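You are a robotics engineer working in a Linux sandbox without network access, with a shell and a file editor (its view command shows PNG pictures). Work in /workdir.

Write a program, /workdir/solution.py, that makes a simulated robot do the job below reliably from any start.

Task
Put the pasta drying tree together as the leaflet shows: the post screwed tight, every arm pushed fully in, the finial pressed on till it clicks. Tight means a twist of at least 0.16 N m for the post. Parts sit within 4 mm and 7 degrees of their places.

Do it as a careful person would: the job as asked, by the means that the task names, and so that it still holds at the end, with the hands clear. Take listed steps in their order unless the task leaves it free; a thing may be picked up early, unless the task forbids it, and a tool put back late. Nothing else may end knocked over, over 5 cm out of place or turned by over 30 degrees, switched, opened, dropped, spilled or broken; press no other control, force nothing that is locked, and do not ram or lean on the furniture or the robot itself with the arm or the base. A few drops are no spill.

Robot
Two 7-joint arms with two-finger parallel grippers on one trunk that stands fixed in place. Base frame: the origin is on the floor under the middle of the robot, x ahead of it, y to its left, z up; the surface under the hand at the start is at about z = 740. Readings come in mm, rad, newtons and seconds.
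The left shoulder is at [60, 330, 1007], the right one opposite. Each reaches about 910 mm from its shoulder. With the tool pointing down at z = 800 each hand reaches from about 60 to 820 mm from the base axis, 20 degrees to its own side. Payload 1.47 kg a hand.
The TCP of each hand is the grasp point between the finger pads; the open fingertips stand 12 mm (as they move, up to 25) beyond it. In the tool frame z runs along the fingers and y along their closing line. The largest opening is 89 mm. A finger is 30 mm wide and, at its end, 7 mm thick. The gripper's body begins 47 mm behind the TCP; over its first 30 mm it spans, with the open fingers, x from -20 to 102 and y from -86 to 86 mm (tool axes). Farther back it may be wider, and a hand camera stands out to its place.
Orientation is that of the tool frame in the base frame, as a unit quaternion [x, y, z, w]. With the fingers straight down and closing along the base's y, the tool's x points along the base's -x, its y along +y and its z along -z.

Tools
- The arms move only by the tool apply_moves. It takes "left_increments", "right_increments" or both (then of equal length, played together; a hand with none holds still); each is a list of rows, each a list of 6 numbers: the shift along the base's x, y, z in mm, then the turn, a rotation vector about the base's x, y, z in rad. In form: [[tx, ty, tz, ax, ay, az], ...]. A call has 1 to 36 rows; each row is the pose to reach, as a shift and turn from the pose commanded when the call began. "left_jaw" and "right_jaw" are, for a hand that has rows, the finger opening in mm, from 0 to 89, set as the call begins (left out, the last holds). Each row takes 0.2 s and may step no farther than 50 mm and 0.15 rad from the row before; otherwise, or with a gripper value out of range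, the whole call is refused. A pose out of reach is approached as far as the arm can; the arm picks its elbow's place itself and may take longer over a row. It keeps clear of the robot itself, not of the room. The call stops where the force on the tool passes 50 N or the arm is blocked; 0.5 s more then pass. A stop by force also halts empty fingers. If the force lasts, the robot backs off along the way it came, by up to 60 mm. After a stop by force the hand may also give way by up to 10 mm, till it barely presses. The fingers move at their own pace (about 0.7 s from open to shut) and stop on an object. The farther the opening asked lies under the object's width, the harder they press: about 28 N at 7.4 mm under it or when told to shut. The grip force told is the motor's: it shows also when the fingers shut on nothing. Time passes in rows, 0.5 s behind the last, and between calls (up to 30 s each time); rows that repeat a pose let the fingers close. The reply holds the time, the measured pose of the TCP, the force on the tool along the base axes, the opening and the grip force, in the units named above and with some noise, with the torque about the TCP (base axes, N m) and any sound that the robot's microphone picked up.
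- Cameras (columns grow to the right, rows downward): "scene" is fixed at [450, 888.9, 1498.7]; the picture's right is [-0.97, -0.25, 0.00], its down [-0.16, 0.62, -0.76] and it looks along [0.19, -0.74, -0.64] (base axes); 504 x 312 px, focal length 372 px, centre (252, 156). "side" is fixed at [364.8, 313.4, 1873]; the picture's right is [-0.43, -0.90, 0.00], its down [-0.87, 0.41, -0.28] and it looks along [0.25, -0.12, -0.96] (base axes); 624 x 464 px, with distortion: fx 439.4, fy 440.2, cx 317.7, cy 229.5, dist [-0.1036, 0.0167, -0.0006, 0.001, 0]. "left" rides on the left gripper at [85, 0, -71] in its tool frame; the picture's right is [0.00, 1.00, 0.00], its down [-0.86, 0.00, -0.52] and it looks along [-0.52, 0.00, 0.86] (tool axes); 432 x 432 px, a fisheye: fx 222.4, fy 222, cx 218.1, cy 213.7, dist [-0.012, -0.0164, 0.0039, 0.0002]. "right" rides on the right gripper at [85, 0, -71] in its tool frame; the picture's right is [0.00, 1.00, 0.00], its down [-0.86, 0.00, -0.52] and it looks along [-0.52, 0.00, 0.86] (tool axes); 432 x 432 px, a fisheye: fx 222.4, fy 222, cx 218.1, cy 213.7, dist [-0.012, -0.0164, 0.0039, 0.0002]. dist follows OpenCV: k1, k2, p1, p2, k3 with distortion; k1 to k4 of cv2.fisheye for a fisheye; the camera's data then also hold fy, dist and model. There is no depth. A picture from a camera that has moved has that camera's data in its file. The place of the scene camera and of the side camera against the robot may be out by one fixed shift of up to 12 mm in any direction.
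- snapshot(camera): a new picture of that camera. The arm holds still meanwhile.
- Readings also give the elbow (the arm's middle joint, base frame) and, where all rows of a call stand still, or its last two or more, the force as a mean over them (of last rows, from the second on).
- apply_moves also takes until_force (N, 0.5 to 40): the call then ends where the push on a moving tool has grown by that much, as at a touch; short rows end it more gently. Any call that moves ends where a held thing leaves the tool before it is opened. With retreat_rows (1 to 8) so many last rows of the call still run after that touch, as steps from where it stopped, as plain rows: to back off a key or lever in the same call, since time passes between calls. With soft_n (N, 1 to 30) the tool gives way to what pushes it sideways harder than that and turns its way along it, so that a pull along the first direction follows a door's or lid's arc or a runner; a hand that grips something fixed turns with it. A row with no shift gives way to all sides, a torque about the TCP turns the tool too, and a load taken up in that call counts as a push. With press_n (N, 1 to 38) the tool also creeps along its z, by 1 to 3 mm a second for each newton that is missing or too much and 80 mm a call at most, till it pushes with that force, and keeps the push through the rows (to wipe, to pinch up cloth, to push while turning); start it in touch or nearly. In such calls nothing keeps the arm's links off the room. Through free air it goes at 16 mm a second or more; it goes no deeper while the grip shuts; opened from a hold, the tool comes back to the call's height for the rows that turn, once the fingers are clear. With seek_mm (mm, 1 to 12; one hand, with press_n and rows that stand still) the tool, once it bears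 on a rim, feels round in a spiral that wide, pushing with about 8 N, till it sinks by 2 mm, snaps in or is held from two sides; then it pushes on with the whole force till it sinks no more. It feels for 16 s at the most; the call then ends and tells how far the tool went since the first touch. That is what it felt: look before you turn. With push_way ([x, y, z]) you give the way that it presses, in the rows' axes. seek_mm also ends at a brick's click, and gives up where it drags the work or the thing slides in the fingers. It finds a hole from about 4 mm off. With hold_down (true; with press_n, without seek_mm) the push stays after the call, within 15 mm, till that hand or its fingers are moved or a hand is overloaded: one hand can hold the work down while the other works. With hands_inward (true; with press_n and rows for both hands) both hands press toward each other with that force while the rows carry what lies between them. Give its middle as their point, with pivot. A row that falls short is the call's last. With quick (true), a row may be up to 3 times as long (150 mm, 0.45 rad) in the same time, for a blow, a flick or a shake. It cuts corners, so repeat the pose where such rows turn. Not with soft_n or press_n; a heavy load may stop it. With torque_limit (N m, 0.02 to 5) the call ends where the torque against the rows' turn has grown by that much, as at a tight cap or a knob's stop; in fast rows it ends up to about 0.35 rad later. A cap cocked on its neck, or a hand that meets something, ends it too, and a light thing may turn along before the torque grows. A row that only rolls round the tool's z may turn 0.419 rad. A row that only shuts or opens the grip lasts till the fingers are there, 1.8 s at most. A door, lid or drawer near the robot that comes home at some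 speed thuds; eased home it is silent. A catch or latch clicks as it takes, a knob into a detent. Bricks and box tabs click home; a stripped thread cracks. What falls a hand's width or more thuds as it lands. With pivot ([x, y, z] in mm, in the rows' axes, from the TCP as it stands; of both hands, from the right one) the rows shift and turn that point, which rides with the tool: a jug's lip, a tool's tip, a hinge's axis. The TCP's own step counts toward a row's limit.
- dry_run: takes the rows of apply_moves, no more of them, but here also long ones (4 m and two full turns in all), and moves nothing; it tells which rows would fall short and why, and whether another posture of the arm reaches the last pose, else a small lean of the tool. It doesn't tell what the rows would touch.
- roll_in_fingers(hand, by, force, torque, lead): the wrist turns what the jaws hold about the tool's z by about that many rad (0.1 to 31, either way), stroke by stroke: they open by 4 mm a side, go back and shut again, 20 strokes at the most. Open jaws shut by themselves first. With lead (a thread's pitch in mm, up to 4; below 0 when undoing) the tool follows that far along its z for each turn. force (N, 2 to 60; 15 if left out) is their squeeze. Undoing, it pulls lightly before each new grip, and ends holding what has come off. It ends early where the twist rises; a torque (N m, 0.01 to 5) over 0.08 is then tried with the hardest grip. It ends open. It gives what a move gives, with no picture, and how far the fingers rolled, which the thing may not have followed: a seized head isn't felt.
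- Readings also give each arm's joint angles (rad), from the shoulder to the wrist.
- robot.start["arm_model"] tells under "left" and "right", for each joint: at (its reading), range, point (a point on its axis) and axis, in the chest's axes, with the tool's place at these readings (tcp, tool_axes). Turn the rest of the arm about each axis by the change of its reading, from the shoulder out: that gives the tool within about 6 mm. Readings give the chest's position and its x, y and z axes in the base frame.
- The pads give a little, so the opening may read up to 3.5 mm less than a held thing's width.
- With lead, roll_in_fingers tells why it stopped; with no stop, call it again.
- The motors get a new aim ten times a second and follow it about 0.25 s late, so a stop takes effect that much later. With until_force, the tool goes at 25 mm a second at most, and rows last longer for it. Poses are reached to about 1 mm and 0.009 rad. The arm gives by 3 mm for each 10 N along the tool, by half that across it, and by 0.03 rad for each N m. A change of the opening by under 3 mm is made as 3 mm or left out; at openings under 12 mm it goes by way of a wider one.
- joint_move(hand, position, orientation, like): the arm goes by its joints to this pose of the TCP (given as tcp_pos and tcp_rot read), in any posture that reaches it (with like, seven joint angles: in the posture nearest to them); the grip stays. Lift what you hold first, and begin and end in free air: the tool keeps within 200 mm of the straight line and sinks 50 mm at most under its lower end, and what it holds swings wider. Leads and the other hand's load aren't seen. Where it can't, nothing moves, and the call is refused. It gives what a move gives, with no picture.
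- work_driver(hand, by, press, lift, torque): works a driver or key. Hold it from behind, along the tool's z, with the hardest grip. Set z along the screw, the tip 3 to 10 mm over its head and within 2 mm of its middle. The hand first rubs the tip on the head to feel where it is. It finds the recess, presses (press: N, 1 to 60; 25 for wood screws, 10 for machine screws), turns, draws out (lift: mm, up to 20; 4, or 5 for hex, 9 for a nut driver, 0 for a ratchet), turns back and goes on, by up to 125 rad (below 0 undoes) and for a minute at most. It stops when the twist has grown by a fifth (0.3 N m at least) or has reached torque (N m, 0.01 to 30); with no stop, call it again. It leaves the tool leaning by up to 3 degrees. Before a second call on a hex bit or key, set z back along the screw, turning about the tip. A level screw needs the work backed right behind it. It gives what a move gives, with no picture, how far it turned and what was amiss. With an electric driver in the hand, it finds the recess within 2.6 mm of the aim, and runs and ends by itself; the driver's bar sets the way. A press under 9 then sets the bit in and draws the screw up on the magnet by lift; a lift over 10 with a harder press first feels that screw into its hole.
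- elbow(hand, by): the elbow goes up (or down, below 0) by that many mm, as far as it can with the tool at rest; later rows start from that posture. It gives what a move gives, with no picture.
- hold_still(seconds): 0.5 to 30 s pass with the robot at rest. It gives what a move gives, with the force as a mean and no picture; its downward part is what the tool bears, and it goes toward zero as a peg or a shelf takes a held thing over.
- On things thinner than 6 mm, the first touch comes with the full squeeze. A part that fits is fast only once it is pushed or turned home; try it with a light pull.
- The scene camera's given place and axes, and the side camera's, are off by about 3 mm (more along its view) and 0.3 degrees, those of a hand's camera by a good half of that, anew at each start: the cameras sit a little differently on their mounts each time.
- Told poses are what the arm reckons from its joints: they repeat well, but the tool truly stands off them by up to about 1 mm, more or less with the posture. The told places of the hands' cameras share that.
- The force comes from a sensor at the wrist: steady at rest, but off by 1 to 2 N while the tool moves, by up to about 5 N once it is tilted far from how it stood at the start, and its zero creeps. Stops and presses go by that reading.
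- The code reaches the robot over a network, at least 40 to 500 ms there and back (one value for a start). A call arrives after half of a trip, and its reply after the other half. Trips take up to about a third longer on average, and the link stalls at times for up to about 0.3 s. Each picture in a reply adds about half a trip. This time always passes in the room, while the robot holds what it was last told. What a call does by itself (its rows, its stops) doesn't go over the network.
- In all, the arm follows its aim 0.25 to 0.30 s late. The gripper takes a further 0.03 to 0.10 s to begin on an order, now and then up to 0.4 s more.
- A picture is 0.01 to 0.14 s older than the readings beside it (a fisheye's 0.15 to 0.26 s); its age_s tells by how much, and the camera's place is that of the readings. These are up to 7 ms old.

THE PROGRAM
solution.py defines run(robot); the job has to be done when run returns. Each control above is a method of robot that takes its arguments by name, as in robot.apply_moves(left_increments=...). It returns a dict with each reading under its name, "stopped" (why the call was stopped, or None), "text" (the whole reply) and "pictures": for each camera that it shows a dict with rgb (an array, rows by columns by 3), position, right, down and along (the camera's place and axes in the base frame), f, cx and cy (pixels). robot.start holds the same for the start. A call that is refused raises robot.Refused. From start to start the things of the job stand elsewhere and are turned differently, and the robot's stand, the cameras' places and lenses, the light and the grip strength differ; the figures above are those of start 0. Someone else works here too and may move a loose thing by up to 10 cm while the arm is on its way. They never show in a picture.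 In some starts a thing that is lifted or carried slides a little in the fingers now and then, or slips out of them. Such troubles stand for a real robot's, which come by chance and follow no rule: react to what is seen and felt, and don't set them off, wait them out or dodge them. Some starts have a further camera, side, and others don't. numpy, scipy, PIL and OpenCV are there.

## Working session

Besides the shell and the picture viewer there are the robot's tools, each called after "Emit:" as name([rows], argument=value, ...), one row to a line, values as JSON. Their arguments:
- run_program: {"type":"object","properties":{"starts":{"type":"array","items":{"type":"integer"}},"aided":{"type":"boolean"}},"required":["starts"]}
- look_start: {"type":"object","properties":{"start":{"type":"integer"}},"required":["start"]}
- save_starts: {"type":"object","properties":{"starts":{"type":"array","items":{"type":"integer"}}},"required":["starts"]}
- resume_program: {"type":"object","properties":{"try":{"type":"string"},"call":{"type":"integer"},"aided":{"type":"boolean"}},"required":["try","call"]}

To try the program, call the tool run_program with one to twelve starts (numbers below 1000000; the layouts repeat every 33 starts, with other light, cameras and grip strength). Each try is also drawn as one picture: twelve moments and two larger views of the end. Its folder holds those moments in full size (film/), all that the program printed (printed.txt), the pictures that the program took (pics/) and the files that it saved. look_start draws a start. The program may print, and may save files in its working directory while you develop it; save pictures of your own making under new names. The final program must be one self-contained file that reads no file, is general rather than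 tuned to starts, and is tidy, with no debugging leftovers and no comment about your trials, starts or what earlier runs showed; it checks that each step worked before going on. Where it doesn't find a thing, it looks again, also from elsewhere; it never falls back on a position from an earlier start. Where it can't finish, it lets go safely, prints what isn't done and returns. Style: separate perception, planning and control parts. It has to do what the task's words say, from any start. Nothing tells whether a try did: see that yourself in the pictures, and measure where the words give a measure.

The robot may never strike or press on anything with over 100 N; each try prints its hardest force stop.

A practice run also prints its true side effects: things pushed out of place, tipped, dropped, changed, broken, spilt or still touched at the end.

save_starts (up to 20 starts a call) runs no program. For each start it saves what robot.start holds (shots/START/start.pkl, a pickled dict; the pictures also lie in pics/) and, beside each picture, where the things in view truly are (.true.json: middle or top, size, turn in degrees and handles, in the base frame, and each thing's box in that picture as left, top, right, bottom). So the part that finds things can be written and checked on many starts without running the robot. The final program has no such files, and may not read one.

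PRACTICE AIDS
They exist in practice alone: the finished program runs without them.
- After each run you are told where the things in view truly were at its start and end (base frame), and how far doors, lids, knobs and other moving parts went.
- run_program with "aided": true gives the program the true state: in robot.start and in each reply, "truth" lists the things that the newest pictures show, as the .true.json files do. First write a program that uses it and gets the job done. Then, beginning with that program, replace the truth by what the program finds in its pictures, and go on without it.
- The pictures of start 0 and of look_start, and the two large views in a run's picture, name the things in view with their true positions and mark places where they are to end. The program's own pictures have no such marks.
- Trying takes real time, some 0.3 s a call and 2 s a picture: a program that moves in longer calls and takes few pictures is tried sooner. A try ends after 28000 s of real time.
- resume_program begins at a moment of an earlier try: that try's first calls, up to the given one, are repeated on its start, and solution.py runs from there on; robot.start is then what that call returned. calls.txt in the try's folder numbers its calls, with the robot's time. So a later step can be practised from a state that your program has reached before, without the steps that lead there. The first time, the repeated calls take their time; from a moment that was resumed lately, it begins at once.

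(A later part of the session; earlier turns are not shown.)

```bash
cd /workdir; sed -n 380,750p src/b_perception.py
```

```text
        xs = 6.0 * np.arange(len(counts))
        front, back = np.argmax(counts * (xs < 600)), np.argmax(-counts * (xs > 750))
        edges.append((counts[front] - counts[back], xs[front], xs[back], slope))
    return max(edges)[1:]


def find_leaflet(views):
    """The middle of the leaflet's lower front edge and the heading toward its back, or None."""
    spots = grid((550, 1000), (-600, 601), 6.0).reshape(-1, 2)
    middles = np.column_stack([spots, np.full(len(spots), TABLE)])
    half, lean = LEAFLET_WIDTH / 2, LEAFLET_LEAN / LEAFLET_HEIGHT
    across = np.linspace(-half + 12, half - 12, 13)
    sheet = np.array([(lean * z, y, z) for y in across for z in (10, 30)])
    before = np.array([(-12, y, 0) for y in across])
    beside = np.array([(lean * 8, y, 8) for y in (-half - 14, half + 14)])

    def whiteness(points):
        readings = [view.read("white", view.project(points)) for view in views]
        return sum(value * seen for value, seen in readings) / (sum(seen for _, seen in readings) + 0.05)

    middles = middles[(whiteness(middles + (5, 0, 10)) > 0.4) & (whiteness(middles - 15 * X) < 0.6)]
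    best = (0.3, None)
    for heading in np.radians(np.arange(-25, 25.1, 1.5)) if len(middles) else ():
        on, front, ends = (whiteness(middles[:, None] + probes @ turn(heading * UP).T).mean(1)
                           for probes in (sheet, before, beside))
        score = on * (1 - front) * (1 - 0.9 * ends)
        if score.max() > best[0]:
            best = (score.max(), (middles[score.argmax()], heading))
    return best[1]


def head_surface(pose, angles, heights):
    """Points on the upright head, and the surface's normals there."""
    normals = level(angles) @ turn_onto(UP, pose.axis).T
    return pose.point(heights) + HEAD.radius * normals, normals


def find_hole_pattern(view, pose):
    """The heading of the head's lowest hole, and how far it stands out from the other headings."""
    step = np.radians(2.5)
    angles, heights = np.meshgrid(np.arange(144) * step, np.arange(18.0, 160.0))
    points, normals = head_surface(pose, angles, heights)
    shade, seen = view.read("shade", view.project(points))
    seen &= (unit(view.position - points) * normals).sum(-1) > 0.25
    shade = np.ma.array(shade, mask=~seen)
    # The grain runs lengthwise, so each line of the surface is measured against its own trend.
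    shade -= np.ma.median(shade, 0)
    trend = np.ma.median(shade, 1)
    rows = ~np.ma.getmaskarray(trend)
    if rows.sum() < 30:
        return 0.0, 0.0
    shade -= np.polyval(np.polyfit(heights[rows, 0], trend[rows], 2), heights)
    marked = ramp(np.abs(shade.filled(0)), 0.1, 0.3) - 0.35 * seen
    mouths = np.zeros(angles.shape)
    for height, angle in zip(HOLE_HEIGHTS, HOLE_ANGLES):
        mouths += np.hypot(heights - height, HEAD.radius * wrap(angles - angle)) < HOLE_RADIUS
    scores = np.array([(marked * np.roll(mouths, index, 1)).sum() for index in range(144)])
    best = scores.argmax()
    others = scores[np.abs(wrap((np.arange(144) - best) * step)) > 0.5]
    return best * step, (scores[best] - max(others.max(), 0)) / (mouths.sum() / 8)


def fit_hole(view, pose, hole, heading):
    """A hole's heading, how much higher it looks than it should, and the share of its upper edge that shows."""
    around = np.linspace(0, 2 * np.pi, 48, endpoint=False)
    mouth, _ = head_surface(pose, heading + np.arcsin(HOLE_RADIUS * np.cos(around) / HEAD.radius),
                            HOLE_HEIGHTS[hole] + HOLE_RADIUS * np.sin(around))
    upper, pivot = np.sin(around) > 0.1, pose.point(HOLE_HEIGHTS[hole])

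    def fit(rise):
        def contour(view, rotation, shift):
            loop = mouth @ rotation.T + shift + rise * UP
            return loop[upper], view.normals(loop)[1][upper]

        rotation, shift, share = align([view], contour, pivot, freedom([2 * UP], [0.15 * pose.axis]),
                                       "shade", 0.08, swell=0.3)
        return heading + turn_vector(rotation) @ pose.axis, rise + (rotation @ pivot + shift - pivot)[2], share

    return max(map(fit, (0, 4, -3)), key=lambda found: found[2])


def find_arm_pattern(views, world):
    """The heading of the head's lowest hole from the arms fitted so far, and how well each arm shows."""
    headings = np.radians(np.arange(0, 360, 1.5))
    scores = []
    for arm in world.fitted_arms():
        outward = level(headings + HOLE_ANGLES[arm.hole])
        middles = world.on_axis(arm.pose.foot[2]) + (ARM_START + DOWEL.length / 2) * outward
        scores.append(match(views, DOWEL, middles, outward))
    best = np.argmax(np.mean(scores, 0) - 0.04 * np.abs(wrap(headings - world.hole_heading)))
    return headings[best], np.array(scores)[:, best]


def find_arm_end(view, pose):
    """How much farther out than in this pose an arm ends, or None if its end does not show."""
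    out = np.arange(-30, 35, 0.25)
    sight = unit(pose.point(DOWEL.length) - view.position)
    across = np.cross(sight, pose.axis)
    strip = pose.point(DOWEL.length + out)[:, None] + np.outer((-11, -2, 0, 2, 11), unit(across))
    value, seen = view.read("bright edge", view.project(strip))
    ridge, seen = value[:, 1:4].mean(1) - value[:, ::4].mean(1), seen.all(1)
    inner = ridge[seen & (out < -6)]
    if len(inner) < 16 or np.median(inner) < 0.1:
        return None
    end = out[np.argmax(np.cumsum((ridge - np.median(inner) / 2) * seen))]
    rim = 3.7 * abs(sight @ pose.axis) / length(across)         # seen aslant, it reaches beyond the axis's end
    return end - rim if seen[np.abs(out - end) < 6].all() else None


class Eyes:
    """Takes pictures, and keeps what is known of the world true to them."""

    def __init__(self, robot, hands, world):
        self.robot, self.hands, self.world = robot, hands, world

    def hand_view(self, hand, picture=None):
        view = View(picture or hand.picture())
        view.position = hand.position + hand.rotation @ hand.camera_place
        own = np.vstack([finger_balls(hand.opening), BODY_BALLS])
        view.hide_balls(np.vstack([place_balls(own, hand.rotation, hand.position), hand.other.balls()]))
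        return view

    def fixed_view(self, camera):
        view = View(self.robot.snapshot(camera=camera)["pictures"][camera])
        view.hide_balls(np.vstack([hand.balls() for hand in self.hands]))
        return view

    def apart(self, views, part):
        """The views with the known parts hidden that would be taken for this one or stand before it."""
        world = self.world
        for hand in self.hands:
            if hand.part:
                hand.part.pose = hand.held_pose

        def layers(view):
            before = part.pose is None
            for other in sorted(world.parts("loose", "fitted", "held"), key=lambda other: (
                    other.state == "held", other is not world.base,
                    -length((other.middle - view.position)[:2]).round(1), other.middle[2])):
                in_the_way = before and other is not world.base
                hide = other is not part and (in_the_way or other.shape.colour == part.shape.colour)
                before |= other is part
                yield from ((cloud, hide) for cloud in other.clouds())

        return [view.masked(layers(view)) for view in views]

    def learn_room(self):
        """From the lookouts: how the hands' cameras sit, and where the table and the leaflet are."""
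        start, views = self.robot.start, []
        for hand in self.hands:
            picture = hand.picture()
            shots = [(picture, hand.rotation, hand.position, hand.opening)]
            if hand.side in start["pictures"]:
                shots.append((start["pictures"][hand.side],
                              Rotation.from_quat(start[hand.side + "_tcp_rot"]).as_matrix(),
                              np.array(start[hand.side + "_tcp_pos"]), start[hand.side + "_gripper_width"]))
            hand.camera_place = find_camera_place(shots)
            views.append(self.hand_view(hand, picture))
        self.world.front, self.world.wall, self.world.slope = find_table_edges(views)
        self.world.leaflet = find_leaflet(views)
        return views

    def colours(self, views, part):
        """How much of a part's colour shows at those points of its axis that are in sight."""
        points = part.pose.point(np.linspace(0.1, 0.9, 12) * part.shape.length)
        readings = [view.read(part.shape.colour, view.project(points)) for view in self.apart(views, part)]
        return np.concatenate([colour[seen] for colour, seen in readings])

    def shows(self, view, part):
        """Whether enough of a part's outline is in sight to measure it."""
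        view = self.apart([view], part)[0]
        return view.edges(part.shape.colour + " edge", *view.contour(part.clouds()), 7, 0)[2].mean() > 0.25

    def is_gone(self, views, part):
        colours = self.colours(views, part)
        return len(colours) > 3 and colours.mean() < 0.5

    def confirm(self, views):
        """Forget the places of parts that are seen not to be there."""
        world = self.world
        for part in world.parts("loose"):
            score = match(self.apart(views, part), part.shape, part.middle[None], part.pose.axis[None])[0]
            if part.doubted and part.astray:
                world.mirages.append((part.shape, part.middle))
            if part.doubted or (score < 0.45 and self.is_gone(views, part)):
                part.pose, part.doubted = None, False
        head = world.head
        if head.astray and head in world.tree() and not world.fitted_arms() and self.is_gone(views, head):
            head.lose()
            world.turn_head(None)
        if world.base.pose is None:
            for part in world.parts("fitted"):
                part.pose = None

    def search(self, views):
        """Look for the parts whose places are not known; tells whether all are known then."""
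        world = self.world
        spots = grid((250, 1200), (-640, 641), 5.0).reshape(-1, 2)
        spots = spots[world.inside_table(spots) > 0]
        if world.leaflet is not None:
            edge, heading = world.leaflet
            local = (spots - edge[:2]) @ turn(heading * UP)[:2, :2]
            spots = spots[(local[:, 0] < 0) | (np.abs(local[:, 1]) > LEAFLET_WIDTH / 2 + 40)]
        for shape in RESTING:
            lost = [part for part in world.kit if part.shape is shape and part.pose is None and part.state == "loose"]
            astray = any(part.astray for part in lost)
            for pose in self.sightings(self.apart(views, lost[0]), shape, spots, len(lost), astray) if lost else ():
                if lost and self.is_vacant(shape, pose):
                    part = lost.pop()
                    part.astray = astray
                    self.note(part, pose)
        return all(part.pose is not None for part in world.kit)

    def sightings(self, views, shape, spots, count, astray):
        """Likely poses of parts of one shape, best first. Places that have misled before count for less."""
        world, found = self.world, []
        for rank, way in enumerate(RESTING[shape] if astray else RESTING[shape][:1]):
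            if rank > 1 and shape is not DOWEL:
                if world.base.pose is None:
                    break
                spots = spots[length(spots - world.base.middle[:2]) < BASE.radius]
            for score, pose in find_parts(views, shape, spots, *way, count + astray):
                misled = sum(other is shape and length(middle - pose.point(shape.length / 2)) < 40
                             for other, middle in world.mirages)
                found.append((score - 0.05 * rank - 0.3 * misled, pose))
        return [pose for score, pose in sorted(found, key=lambda item: -item[0]) if score > 1.15]

    def is_vacant(self, shape, pose):
        middle = pose.point(shape.length / 2)
        ball = np.append(middle, min(shape.radius, 12))
        return all(solid.gap(ball) > (-10 if other.shape is BASE else -4)
                   and (other.shape is not shape or length((other.middle - middle)[:2]) > 15)
                   for other in self.world.parts("loose", "fitted") for solid in other.solids(0))

    def note(self, part, pose):
        world = self.world
        part.pose = pose
        if part is world.base:
            world.place_tree(pose.foot)
        elif part.shape is DOWEL and not part.astray:
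            world.slots = [slot for slot in world.slots
                           if length(slot.point(DOWEL.length / 2) - part.middle) > 20] + [pose]

    def find_near(self, view, part, radius):
        """Measure a loose part at or around its last place; tells whether it was found."""
        views, shape = self.apart([view], part), part.shape
        score, share, pose = fit_resting(views, shape, part.pose)
        if share < 0.85:
            found = find_parts(views, shape, spots_around(part.middle, radius), part.middle[2], not part.pose.upright)
            if found and found[0][0] > score + 0.05:
                score, pose = found[0]
            if score < 1.1 and share < 0.7:
                return False
        self.note(part, pose.reversed(shape.length) if shape is DOWEL and pose.axis @ part.pose.axis < 0 else pose)
        return True

    def follow(self, view, part):
        """Measure a loose part from close by, and see whether others in view have been moved."""
        if self.shows(view, part) and not self.find_near(view, part, 20):
            part.doubted = True
            raise Setback(f"the {part.shape.name} is not where it was")
        for other in self.world.parts("loose"):
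            if other is not part and other.shape is not DOWEL and length(other.middle - view.position) < 420:
                if self.is_gone([view], other):
                    self.find_near(view, other, 120)

    def triangulate(self, views, part):
        """Measure how a part has come to rest."""
        starts = [part.pose] if self.find_near(views[0], part, 35) else []
        views, shape = self.apart(views, part), part.shape
        for way in RESTING[shape][:2] if shape is not DOWEL else ():
            starts += [pose for _, pose in find_parts(views, shape, spots_around(part.middle, 45), *way)]
        fits = [fit_in_space(views, shape, start) for start in starts]
        pose, share = max(fits, key=lambda fit: fit[1] + 0.03 * (fit is fits[0]), default=(None, 0.0))
        if share > 0.5:
            part.pose = pose

    def measure_slide(self, hand, view):
        """See whether a part that is held upright has slid down between the pads by more than a little."""
        before, start, fits = hand.in_hand, hand.held_pose, []
        for guess in (0, 6, 12, 18):
            hand.in_hand = before.shifted(-guess * before.axis)
            pose, share = fit_part(self.apart([view], hand.part), hand.part.shape, hand.held_pose,
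                                   freedom([(4 if guess else 0.5) * start.axis, 0.5 * hand.rotation[:, 1]]))
            fits.append((share - 0.1 * (guess > 0), (start.foot - pose.foot) @ start.axis))
        share, slide = max(fits)
        hand.in_hand = before.shifted(-slide * before.axis) if share > 0.35 and slide > 3.5 else before

    @staticmethod
    def fit_held(hand, views, shape, spreads, span):
        """Refine a hold, which may be off along the part, across it and in pitch; tells whether that was clear."""
        (x, y, z), axis, (along, across, pitch) = hand.rotation.T, hand.held_pose.axis, spreads
        ways = freedom([along * axis, 0.4 * y, across * np.cross(axis, y)], [pitch * y, 0.005 * x, 0.005 * z])
        pose, share = fit_part(views, shape, hand.held_pose, ways, hand.position, (-1, span))
        if share > 0.5:
            hand.in_hand = pose.seen_from(hand.rotation, hand.position)
        return share > 0.5

    def measure_held(self, hand, view):
        """Measure how an upright part sits between the pads."""
        self.measure_slide(hand, view)
        self.fit_held(hand, self.apart([view], hand.part), hand.part.shape, (2.5, 2.5, 0.04), np.inf)

    def measure_held_arm(self, hand, view, touched):
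        """Measure a held arm's tip. One picture cannot tell a sag from a slide, unless a touch has told the slide."""
        spreads = (0.3, 1.0, 0.06) if touched else (2.5, 0.3, 0.006)
        if not self.fit_held(hand, self.apart([view], hand.part), DOWEL, spreads, 30):
            self.fit_held(hand, [view], LIT_DOWEL, spreads, 30)

    def measure_head(self, view, ways, above=-1.0):
        """Measure where the fitted head stands, from its outline above this height."""
        head = self.world.head
        pose, share = fit_part(self.apart([view], head), HEAD, head.pose, freedom(ways), span=(above, np.inf))
        if share > 0.45:
            self.world.place_tree(pose.foot)
        elif self.is_gone([view], head):
            self.world.base.doubted = True
            raise Setback("the head is not where it was")

    def measure_holes(self, view):
        """Find which way the holes of the bare head face; tells whether that was clear."""
        heading, margin = find_hole_pattern(self.apart([view], self.world.head)[0], self.world.head.pose)
        if margin > 0.4:
            self.world.turn_head(heading)
        return margin > 0.4

    def measure_hole(self, view, hole):
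        """Measure which way a hole faces; returns how much higher it looks than it should."""
        world = self.world
        heading, rise, share = fit_hole(self.apart([view], world.head)[0], world.head.pose, hole,
                                        world.hole_heading + HOLE_ANGLES[hole])
        if share < 0.5:
            if not world.fitted_arms():
                world.turn_head(None)
            raise Setback("the next hole is not where it should be")
        world.turn_head(heading - HOLE_ANGLES[hole])
        return rise

    def measure_arms(self, views):
        """Find which way the fitted arms point."""
        heading, scores = find_arm_pattern(views, self.world)
        if scores.mean() > 0.2:
            self.world.turn_head(heading)

    def locate_arm(self, view, arm):
        """A fitted arm's pose, from its sides and its end; None unless both show."""
        view = self.apart([view], arm)[0]
        pose, share = fit_part([view], FITTED_DOWEL, arm.pose, freedom([3 * np.cross(UP, arm.pose.axis)], [0.04 * UP]),
                               arm.pose.point(HOLE_DEPTH / 2), (HOLE_DEPTH + 5, DOWEL.length - 8))
        end = find_arm_end(view, pose) if share > 0.6 else None
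        return None if end is None else pose.shifted(end * pose.axis)

    def survey(self, view):
        """From above: centre the tree on its arms, and tell how far each of those in sight stands out."""
        world = self.world
        self.measure_arms([view])
        poses = {arm: pose for arm in world.fitted_arms() if (pose := self.locate_arm(view, arm))}
        if len(poses) < 4:
            return {}
        outward = np.array([arm.pose.axis for arm in poses])
        for _ in range(5):
            offsets = np.array([pose.foot - arm.pose.foot for arm, pose in poses.items()])
            out = (offsets * outward).sum(1)
            own = out - np.clip(out - np.median(out), -2, 2)        # what a shift of the tree does not explain
            world.place_tree(world.base.pose.foot + (offsets - own[:, None] * outward).mean(0))
        return {arm: arm.stands_out(pose) for arm, pose in poses.items()}
```

```bash
cd /workdir; cat src/a_model.py
```

```text
"""Assemble a wooden pasta drying tree with a two-armed robot.

The program has five parts: the model of the kit and the gripper, perception,
planning, control, and the job itself. Lengths are in mm, angles in rad, and
places in the robot's base frame unless a name says otherwise.
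"""
import copy
import heapq
import itertools
from collections import Counter
from dataclasses import dataclass, replace
from functools import partial

import cv2
import numpy as np
from scipy.spatial.distance import cdist
from scipy.spatial.transform import Rotation

# =============================================================================
# Model: geometry helpers, the kit and the gripper
# =============================================================================

X, Y, UP = np.eye(3)
SIDES = ("left", "right")


class Setback(Exception):
    """A step did not work out; it may be tried again."""


class Refusal(Setback):
    """The robot would not do what was asked, and has not moved."""


class Slip(Setback):
    """A part has left the fingers, its foot being at this place."""

    def __init__(self, part, place):
        super().__init__(f"the {part.shape.name} slipped out of the fingers")
        self.part, self.place = part, place


def unit(vector):
    vector = np.asarray(vector, float)
    return vector / (np.linalg.norm(vector, axis=-1, keepdims=True) + 1e-12)


def length(vector):
    return np.linalg.norm(vector, axis=-1)


def wrap(angle):
    return (angle + np.pi) % (2 * np.pi) - np.pi


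def ramp(value, low, high):
    return np.clip((value - low) / (high - low), 0.0, 1.0)


def level(heading):
    """The horizontal unit vector with this heading."""
    return np.stack([np.cos(heading), np.sin(heading), np.zeros_like(heading)], -1)


def heading_of(vector):
    return np.arctan2(vector[..., 1], vector[..., 0])


def at_height(point, z):
    return np.array([point[0], point[1], z])


def turn(vector):
    return Rotation.from_rotvec(vector).as_matrix()


def turn_vector(rotation):
    return Rotation.from_matrix(rotation).as_rotvec()


def turn_onto(start, goal):
    """The shortest rotation that takes one direction to another."""
    normal = np.cross(start, goal)
    return turn(unit(normal) * np.arctan2(length(normal), start @ goal))


def frame(z, y):
    """The rotation with this z axis and a y axis as near to y as may be."""
    x, z = np.broadcast_arrays(unit(np.cross(y, z)), unit(z))
    return np.stack([x, np.cross(z, x), z], -1)


def pointing(heading, tilt):
    """A hand that leans from straight down toward its camera's heading (or away, below 0)."""
    return frame(level(heading) * np.sin(tilt) - UP * np.cos(tilt), level(heading - np.pi / 2))


@dataclass(frozen=True, eq=False)
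class Pose:
    """Where a turned part is: the middle of its foot and the direction of its axis."""
    foot: np.ndarray
    axis: np.ndarray

    def point(self, along):
        return self.foot + np.multiply.outer(along, self.axis)

    def moved(self, rotation, shift):
        return Pose(rotation @ self.foot + shift, rotation @ self.axis)

    def seen_from(self, rotation, origin):
        return Pose(rotation.T @ (self.foot - origin), rotation.T @ self.axis)

    def shifted(self, shift):
        return Pose(self.foot + shift, self.axis)

    def turned(self, vector, along):
        """The pose after a turn about a point of the axis."""
        axis = turn(vector) @ self.axis
        return Pose(self.point(along) - along * axis, axis)

    def reversed(self, span):
        return Pose(self.point(span), -self.axis)

    @property
    def upright(self):
        return self.axis[2] > 0.9

    @property
    def rotation(self):
        return frame(self.axis, Y if self.upright else UP)


class Shape:
    """A turned part, made of convex pieces that are each a list of (height, radius)."""

    def __init__(self, name, colour, *pieces, body=None):
        self.name, self.colour = name, colour
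        self.pieces = [np.array(piece, float) for piece in pieces]
        self.length, self.radius = np.vstack(self.pieces).max(0)
        self.body = body or self.length     # the length that looks the same end for end

    def radius_at(self, along):
        return np.max([np.interp(along, *piece.T, left=0, right=0) for piece in self.pieces], 0)

    def clouds(self, pose):
        """For each piece, points whose convex hull it is."""
        angles = np.linspace(0, 2 * np.pi, 96 if self.radius > 50 else 48, endpoint=False)
        ring = level(angles) @ turn_onto(UP if pose.axis[2] > 0 else -UP, pose.axis).T
        return [np.vstack([pose.point(along) + radius * ring for along, radius in piece])
                for piece in self.pieces]


TABLE = 740.0
BASE = Shape("base", "pale", [(4, 95), (16.5, 95), (26, 87)])
POST = Shape("post", "pale", [(0, 21), (16, 21), (22, 18)], [(22, 18), (88, 18)],
             [(88, 18), (94, 21), (110, 21)], [(110, 11), (131, 11), (134, 8)], body=110)
HEAD = Shape("head", "dark", [(0, 21), (162, 21)], [(162, 5), (172, 5)], body=162)
FINIAL = Shape("finial", "pale", [(0, 15), (3.5, 15), (8, 11.5)], [(8, 11.5), (12, 11.5)],
               [(12, 11.5), (17, 14.6), (21, 15.8), (24, 16), (27, 15.5), (30, 13.8), (33, 10.6), (36, 4)])
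DOWEL = Shape("arm", "pale", [(0, 4.5), (1.5, 6), (158.5, 6), (160, 4.5)])
LIT_DOWEL = Shape("arm", "bright", *DOWEL.pieces)                           # as it shows against other pale wood
FITTED_DOWEL = Shape("arm", "bright", [(30, 6), (158.5, 6), (160, 4.5)])    # what stands out of the head

BASE_TOP = TABLE + 26
SHOULDER = BASE_TOP + 110            # of the screwed-in post; the head stands on it
HEAD_TOP = SHOULDER + 162
THREAD_TURNS, THREAD_LENGTH = 4, 5.0
STUD_LENGTH, TENON_LENGTH, PEG_LENGTH = 12.0, 24.0, 10.0
HOLE_HEIGHTS = 35.5 + 16.0 * np.arange(8)           # over the head's foot
HOLE_ANGLES = np.radians(135.0) * np.arange(8)      # from the lowest hole
HOLE_RADIUS, HOLE_DEPTH = 6.5, 30.0
ARM_START = HEAD.radius - HOLE_DEPTH                # inner end of a fitted arm, from the axis
ARM_DROOP = 0.033                                   # of a fitted arm, by the play in its hole
REST_HEIGHT = TABLE + 20                            # of an arm's axis on its rest
LEAFLET_WIDTH, LEAFLET_HEIGHT, LEAFLET_LEAN = 420.0, 265.0, 134.0

# How each part can rest: the height of its middle and whether it lies. The usual way comes first.
# From the third on, the part rests on the base or, if it is an arm, on other arms.
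RESTING = {
    BASE: [(TABLE + 13, False)],
    HEAD: [(TABLE + 86, False), (TABLE + 21, True), (BASE_TOP + 21, True)],
    POST: [(TABLE + 21, True), (TABLE + 67, False), (BASE_TOP + 21, True)],
    DOWEL: [(REST_HEIGHT, True), (TABLE + 6, True), (BASE_TOP + 6, True)],
    FINIAL: [(TABLE + 18, False), (TABLE + 16, True), (BASE_TOP + 18, False), (BASE_TOP + 16, True)],
}

FINGER_WIDTH, FINGER_THICKNESS = 30.0, 7.0
CAMERA_IN_TOOL = np.array([85.0, 0.0, -71.0])
CAMERA_TILT = np.radians(31)         # of a hand whose camera looks straight down


def fingertip(opening):
    """How far the fingertips stand beyond the TCP; they swing on links as they shut."""
    return np.sqrt(55.0 ** 2 - (opening / 2 - 9) ** 2) - 30.0


def finger_balls(opening):
    """Balls (x, y, z, radius) in the tool frame that cover the fingers and their links."""
    y, z = opening / 2, fingertip(opening)
    one = [(x, y + 3.5, z - 3.5, 3.5) for x in (-12, -4, 4, 12)]
    one += [(x, y + 6, z - back, 6) for x in (-9.5, 0, 9.5) for back in (13, 23, 33)]
    one += [(0, y + 14, z - 46, 14), (0, y + 26, z - 61, 16), (0, y / 2 + 36, z / 2 - 76, 18)]
    return np.vstack([one, np.multiply(one, (1, -1, 1, 1))])


BODY_BALLS = np.array([(0, y, -64, 22) for y in (-36, -12, 12, 36)]
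                      + [(0, -24, -102, 40), (0, 24, -102, 40), (0, 0, -145, 48)], float)
CAMERA_BALLS = np.array([(86, 0, -78, 23), (66, 0, -106, 14), (48, 0, -124, 14)], float)


def hand_balls(opening):
    return np.vstack([finger_balls(opening), BODY_BALLS, CAMERA_BALLS])


def part_balls(shape, pose):
    along = np.linspace(shape.radius, shape.length - shape.radius, int(shape.length / shape.radius / 1.5) + 1)
    return np.column_stack([pose.point(along), np.full(len(along), 1.2 * shape.radius)])


def place_balls(balls, rotation, position):
    """Balls of the tool frame in the base frame; the poses may be stacked."""
    centres = balls[:, :3] @ np.swapaxes(rotation, -1, -2) + position[..., None, :]
    return np.concatenate([centres, np.broadcast_to(balls[:, 3:], centres.shape[:-1] + (1,))], -1)


@dataclass(frozen=True, eq=False)
class Solid:
    """A box (three half sizes) or a cylinder about its z (radius, half length), with the room it needs."""
    centre: np.ndarray
    rotation: np.ndarray
    half: tuple
    room: float

    def gap(self, balls):
        local = (balls[..., :3] - self.centre) @ self.rotation
        if len(self.half) == 2:
            local = np.stack([length(local[..., :2]), local[..., 2]], -1)
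        over = np.abs(local) - self.half
        return length(np.maximum(over, 0)) + np.minimum(over.max(-1), 0) - balls[..., 3] - self.room


@dataclass(eq=False)
class Part:
    shape: Shape
    pose: Pose = None               # None while its place is not known
    state: str = "loose"            # or "held", or "fitted"
    hole: int = None                # of a fitted arm
    astray: bool = False            # whether it may rest in an unusual way
    doubted: bool = False           # whether a close look has failed to find it at its place

    def lose(self):
        self.state, self.pose, self.hole, self.astray = "loose", None, None, True

    @property
    def middle(self):
        return self.pose.point(self.shape.length / 2)

    def stands_out(self, pose):
        """How far along its axis this pose lies beyond the part's own."""
        return (pose.foot - self.pose.foot) @ self.pose.axis

    def clouds(self):
        return (self.shape if self.hole is None else FITTED_DOWEL).clouds(self.pose)

    def solids(self, room):
        return [Solid(self.pose.point((piece[0, 0] + piece[-1, 0]) / 2), self.pose.rotation,
                      (piece[:, 1].max(), (piece[-1, 0] - piece[0, 0]) / 2), room)
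                for piece in self.shape.pieces]


class World:
    """What is known of the table and the things on it."""

    def __init__(self):
        self.front, self.wall, self.slope = 300.0, 950.0, 0.0
        self.leaflet = None
        self.base, self.post, self.head, self.finial = (Part(shape) for shape in (BASE, POST, HEAD, FINIAL))
        self.arms = [Part(DOWEL) for _ in HOLE_HEIGHTS]
        self.slots = []             # poses of arms on the rests, also of those taken since
        self.hole_heading = None    # of the lowest hole in the fitted head
        self.mirages = []           # (shape, middle) of finds that a close look has not borne out

    @property
    def kit(self):
        return [self.base, self.head, self.post, *self.arms, self.finial]

    def parts(self, *states):
        return [part for part in self.kit if part.state in states and part.pose is not None]

    def tree(self):
        return [self.base] + self.parts("fitted")

    def fitted_arms(self):
        return [arm for arm in self.arms if arm.state == "fitted"]

    def loose_top(self):
        """The height over which a hand passes anything loose, wherever that has been put."""
        return TABLE + (185 if self.head.state == "loose" else 75)

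    def on_axis(self, z):
        return at_height(self.base.pose.foot, z)

    def arm_pose(self, hole, heading=None):
        """The pose of an arm that is fully in this hole, as the head stands or while the hole has this heading."""
        heading = self.hole_heading + HOLE_ANGLES[hole] if heading is None else heading
        return Pose(self.on_axis(SHOULDER + HOLE_HEIGHTS[hole]) + ARM_START * level(heading), level(heading))

    def place_tree(self, middle):
        """Put the base here, and with it all that is fitted to it."""
        self.base.pose = Pose(at_height(middle, TABLE), UP)
        for part, z in ((self.post, BASE_TOP), (self.head, SHOULDER), (self.finial, HEAD_TOP)):
            if part.state == "fitted":
                part.pose = Pose(self.on_axis(z), UP)
        self.turn_head(self.hole_heading)

    def catch(self, part, place):
        """A part that slips out right over its pin is taken to be on it, until a look or a touch tells otherwise."""
        due = [other for other in (self.post, self.head, self.finial) if other.state != "fitted"][:1]
        if part in due and self.base.pose is not None and length((place - self.base.pose.foot)[:2]) < 8:
            part.state = "fitted"
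            self.place_tree(self.base.pose.foot)

    def turn_head(self, hole_heading):
        self.hole_heading = hole_heading
        for arm in self.fitted_arms():
            seat = self.arm_pose(arm.hole)
            arm.pose = Pose(seat.foot, unit(seat.axis - ARM_DROOP * UP))

    def inside_table(self, spots):
        """How far spots are from the table's front edge and from the wall."""
        x = spots[..., 0] - self.slope * spots[..., 1]
        return np.minimum(x - self.front, self.wall - x)

    def rests(self):
        solids = []
        for slot in self.slots:
            rotation, middle = frame(UP, np.cross(UP, slot.axis)), slot.point(DOWEL.length / 2)
            solids.append(Solid(at_height(middle, TABLE), rotation, (56, 24, 5), 0.5))
            solids += [Solid(at_height(middle + side * slot.axis, TABLE), rotation, (7, 24, 21), 1.5)
                       for side in (-56, 56)]
        return solids

    def furniture(self):
        solids = [Solid(np.array([self.wall + 500, 0, TABLE]), turn(-np.arctan(self.slope) * UP),
                        (500, 2000, 2000), 25)]
        if self.leaflet is not None:
            edge, heading = self.leaflet
            rise = LEAFLET_LEAN * level(heading) + LEAFLET_HEIGHT * UP
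            rotation = frame(rise, level(heading + np.pi / 2))
            solids.append(Solid(edge + rise / 2 + 50 * rotation[:, 0], rotation,
                                (50, LEAFLET_WIDTH / 2, length(rise) / 2), 10))
        return solids
```

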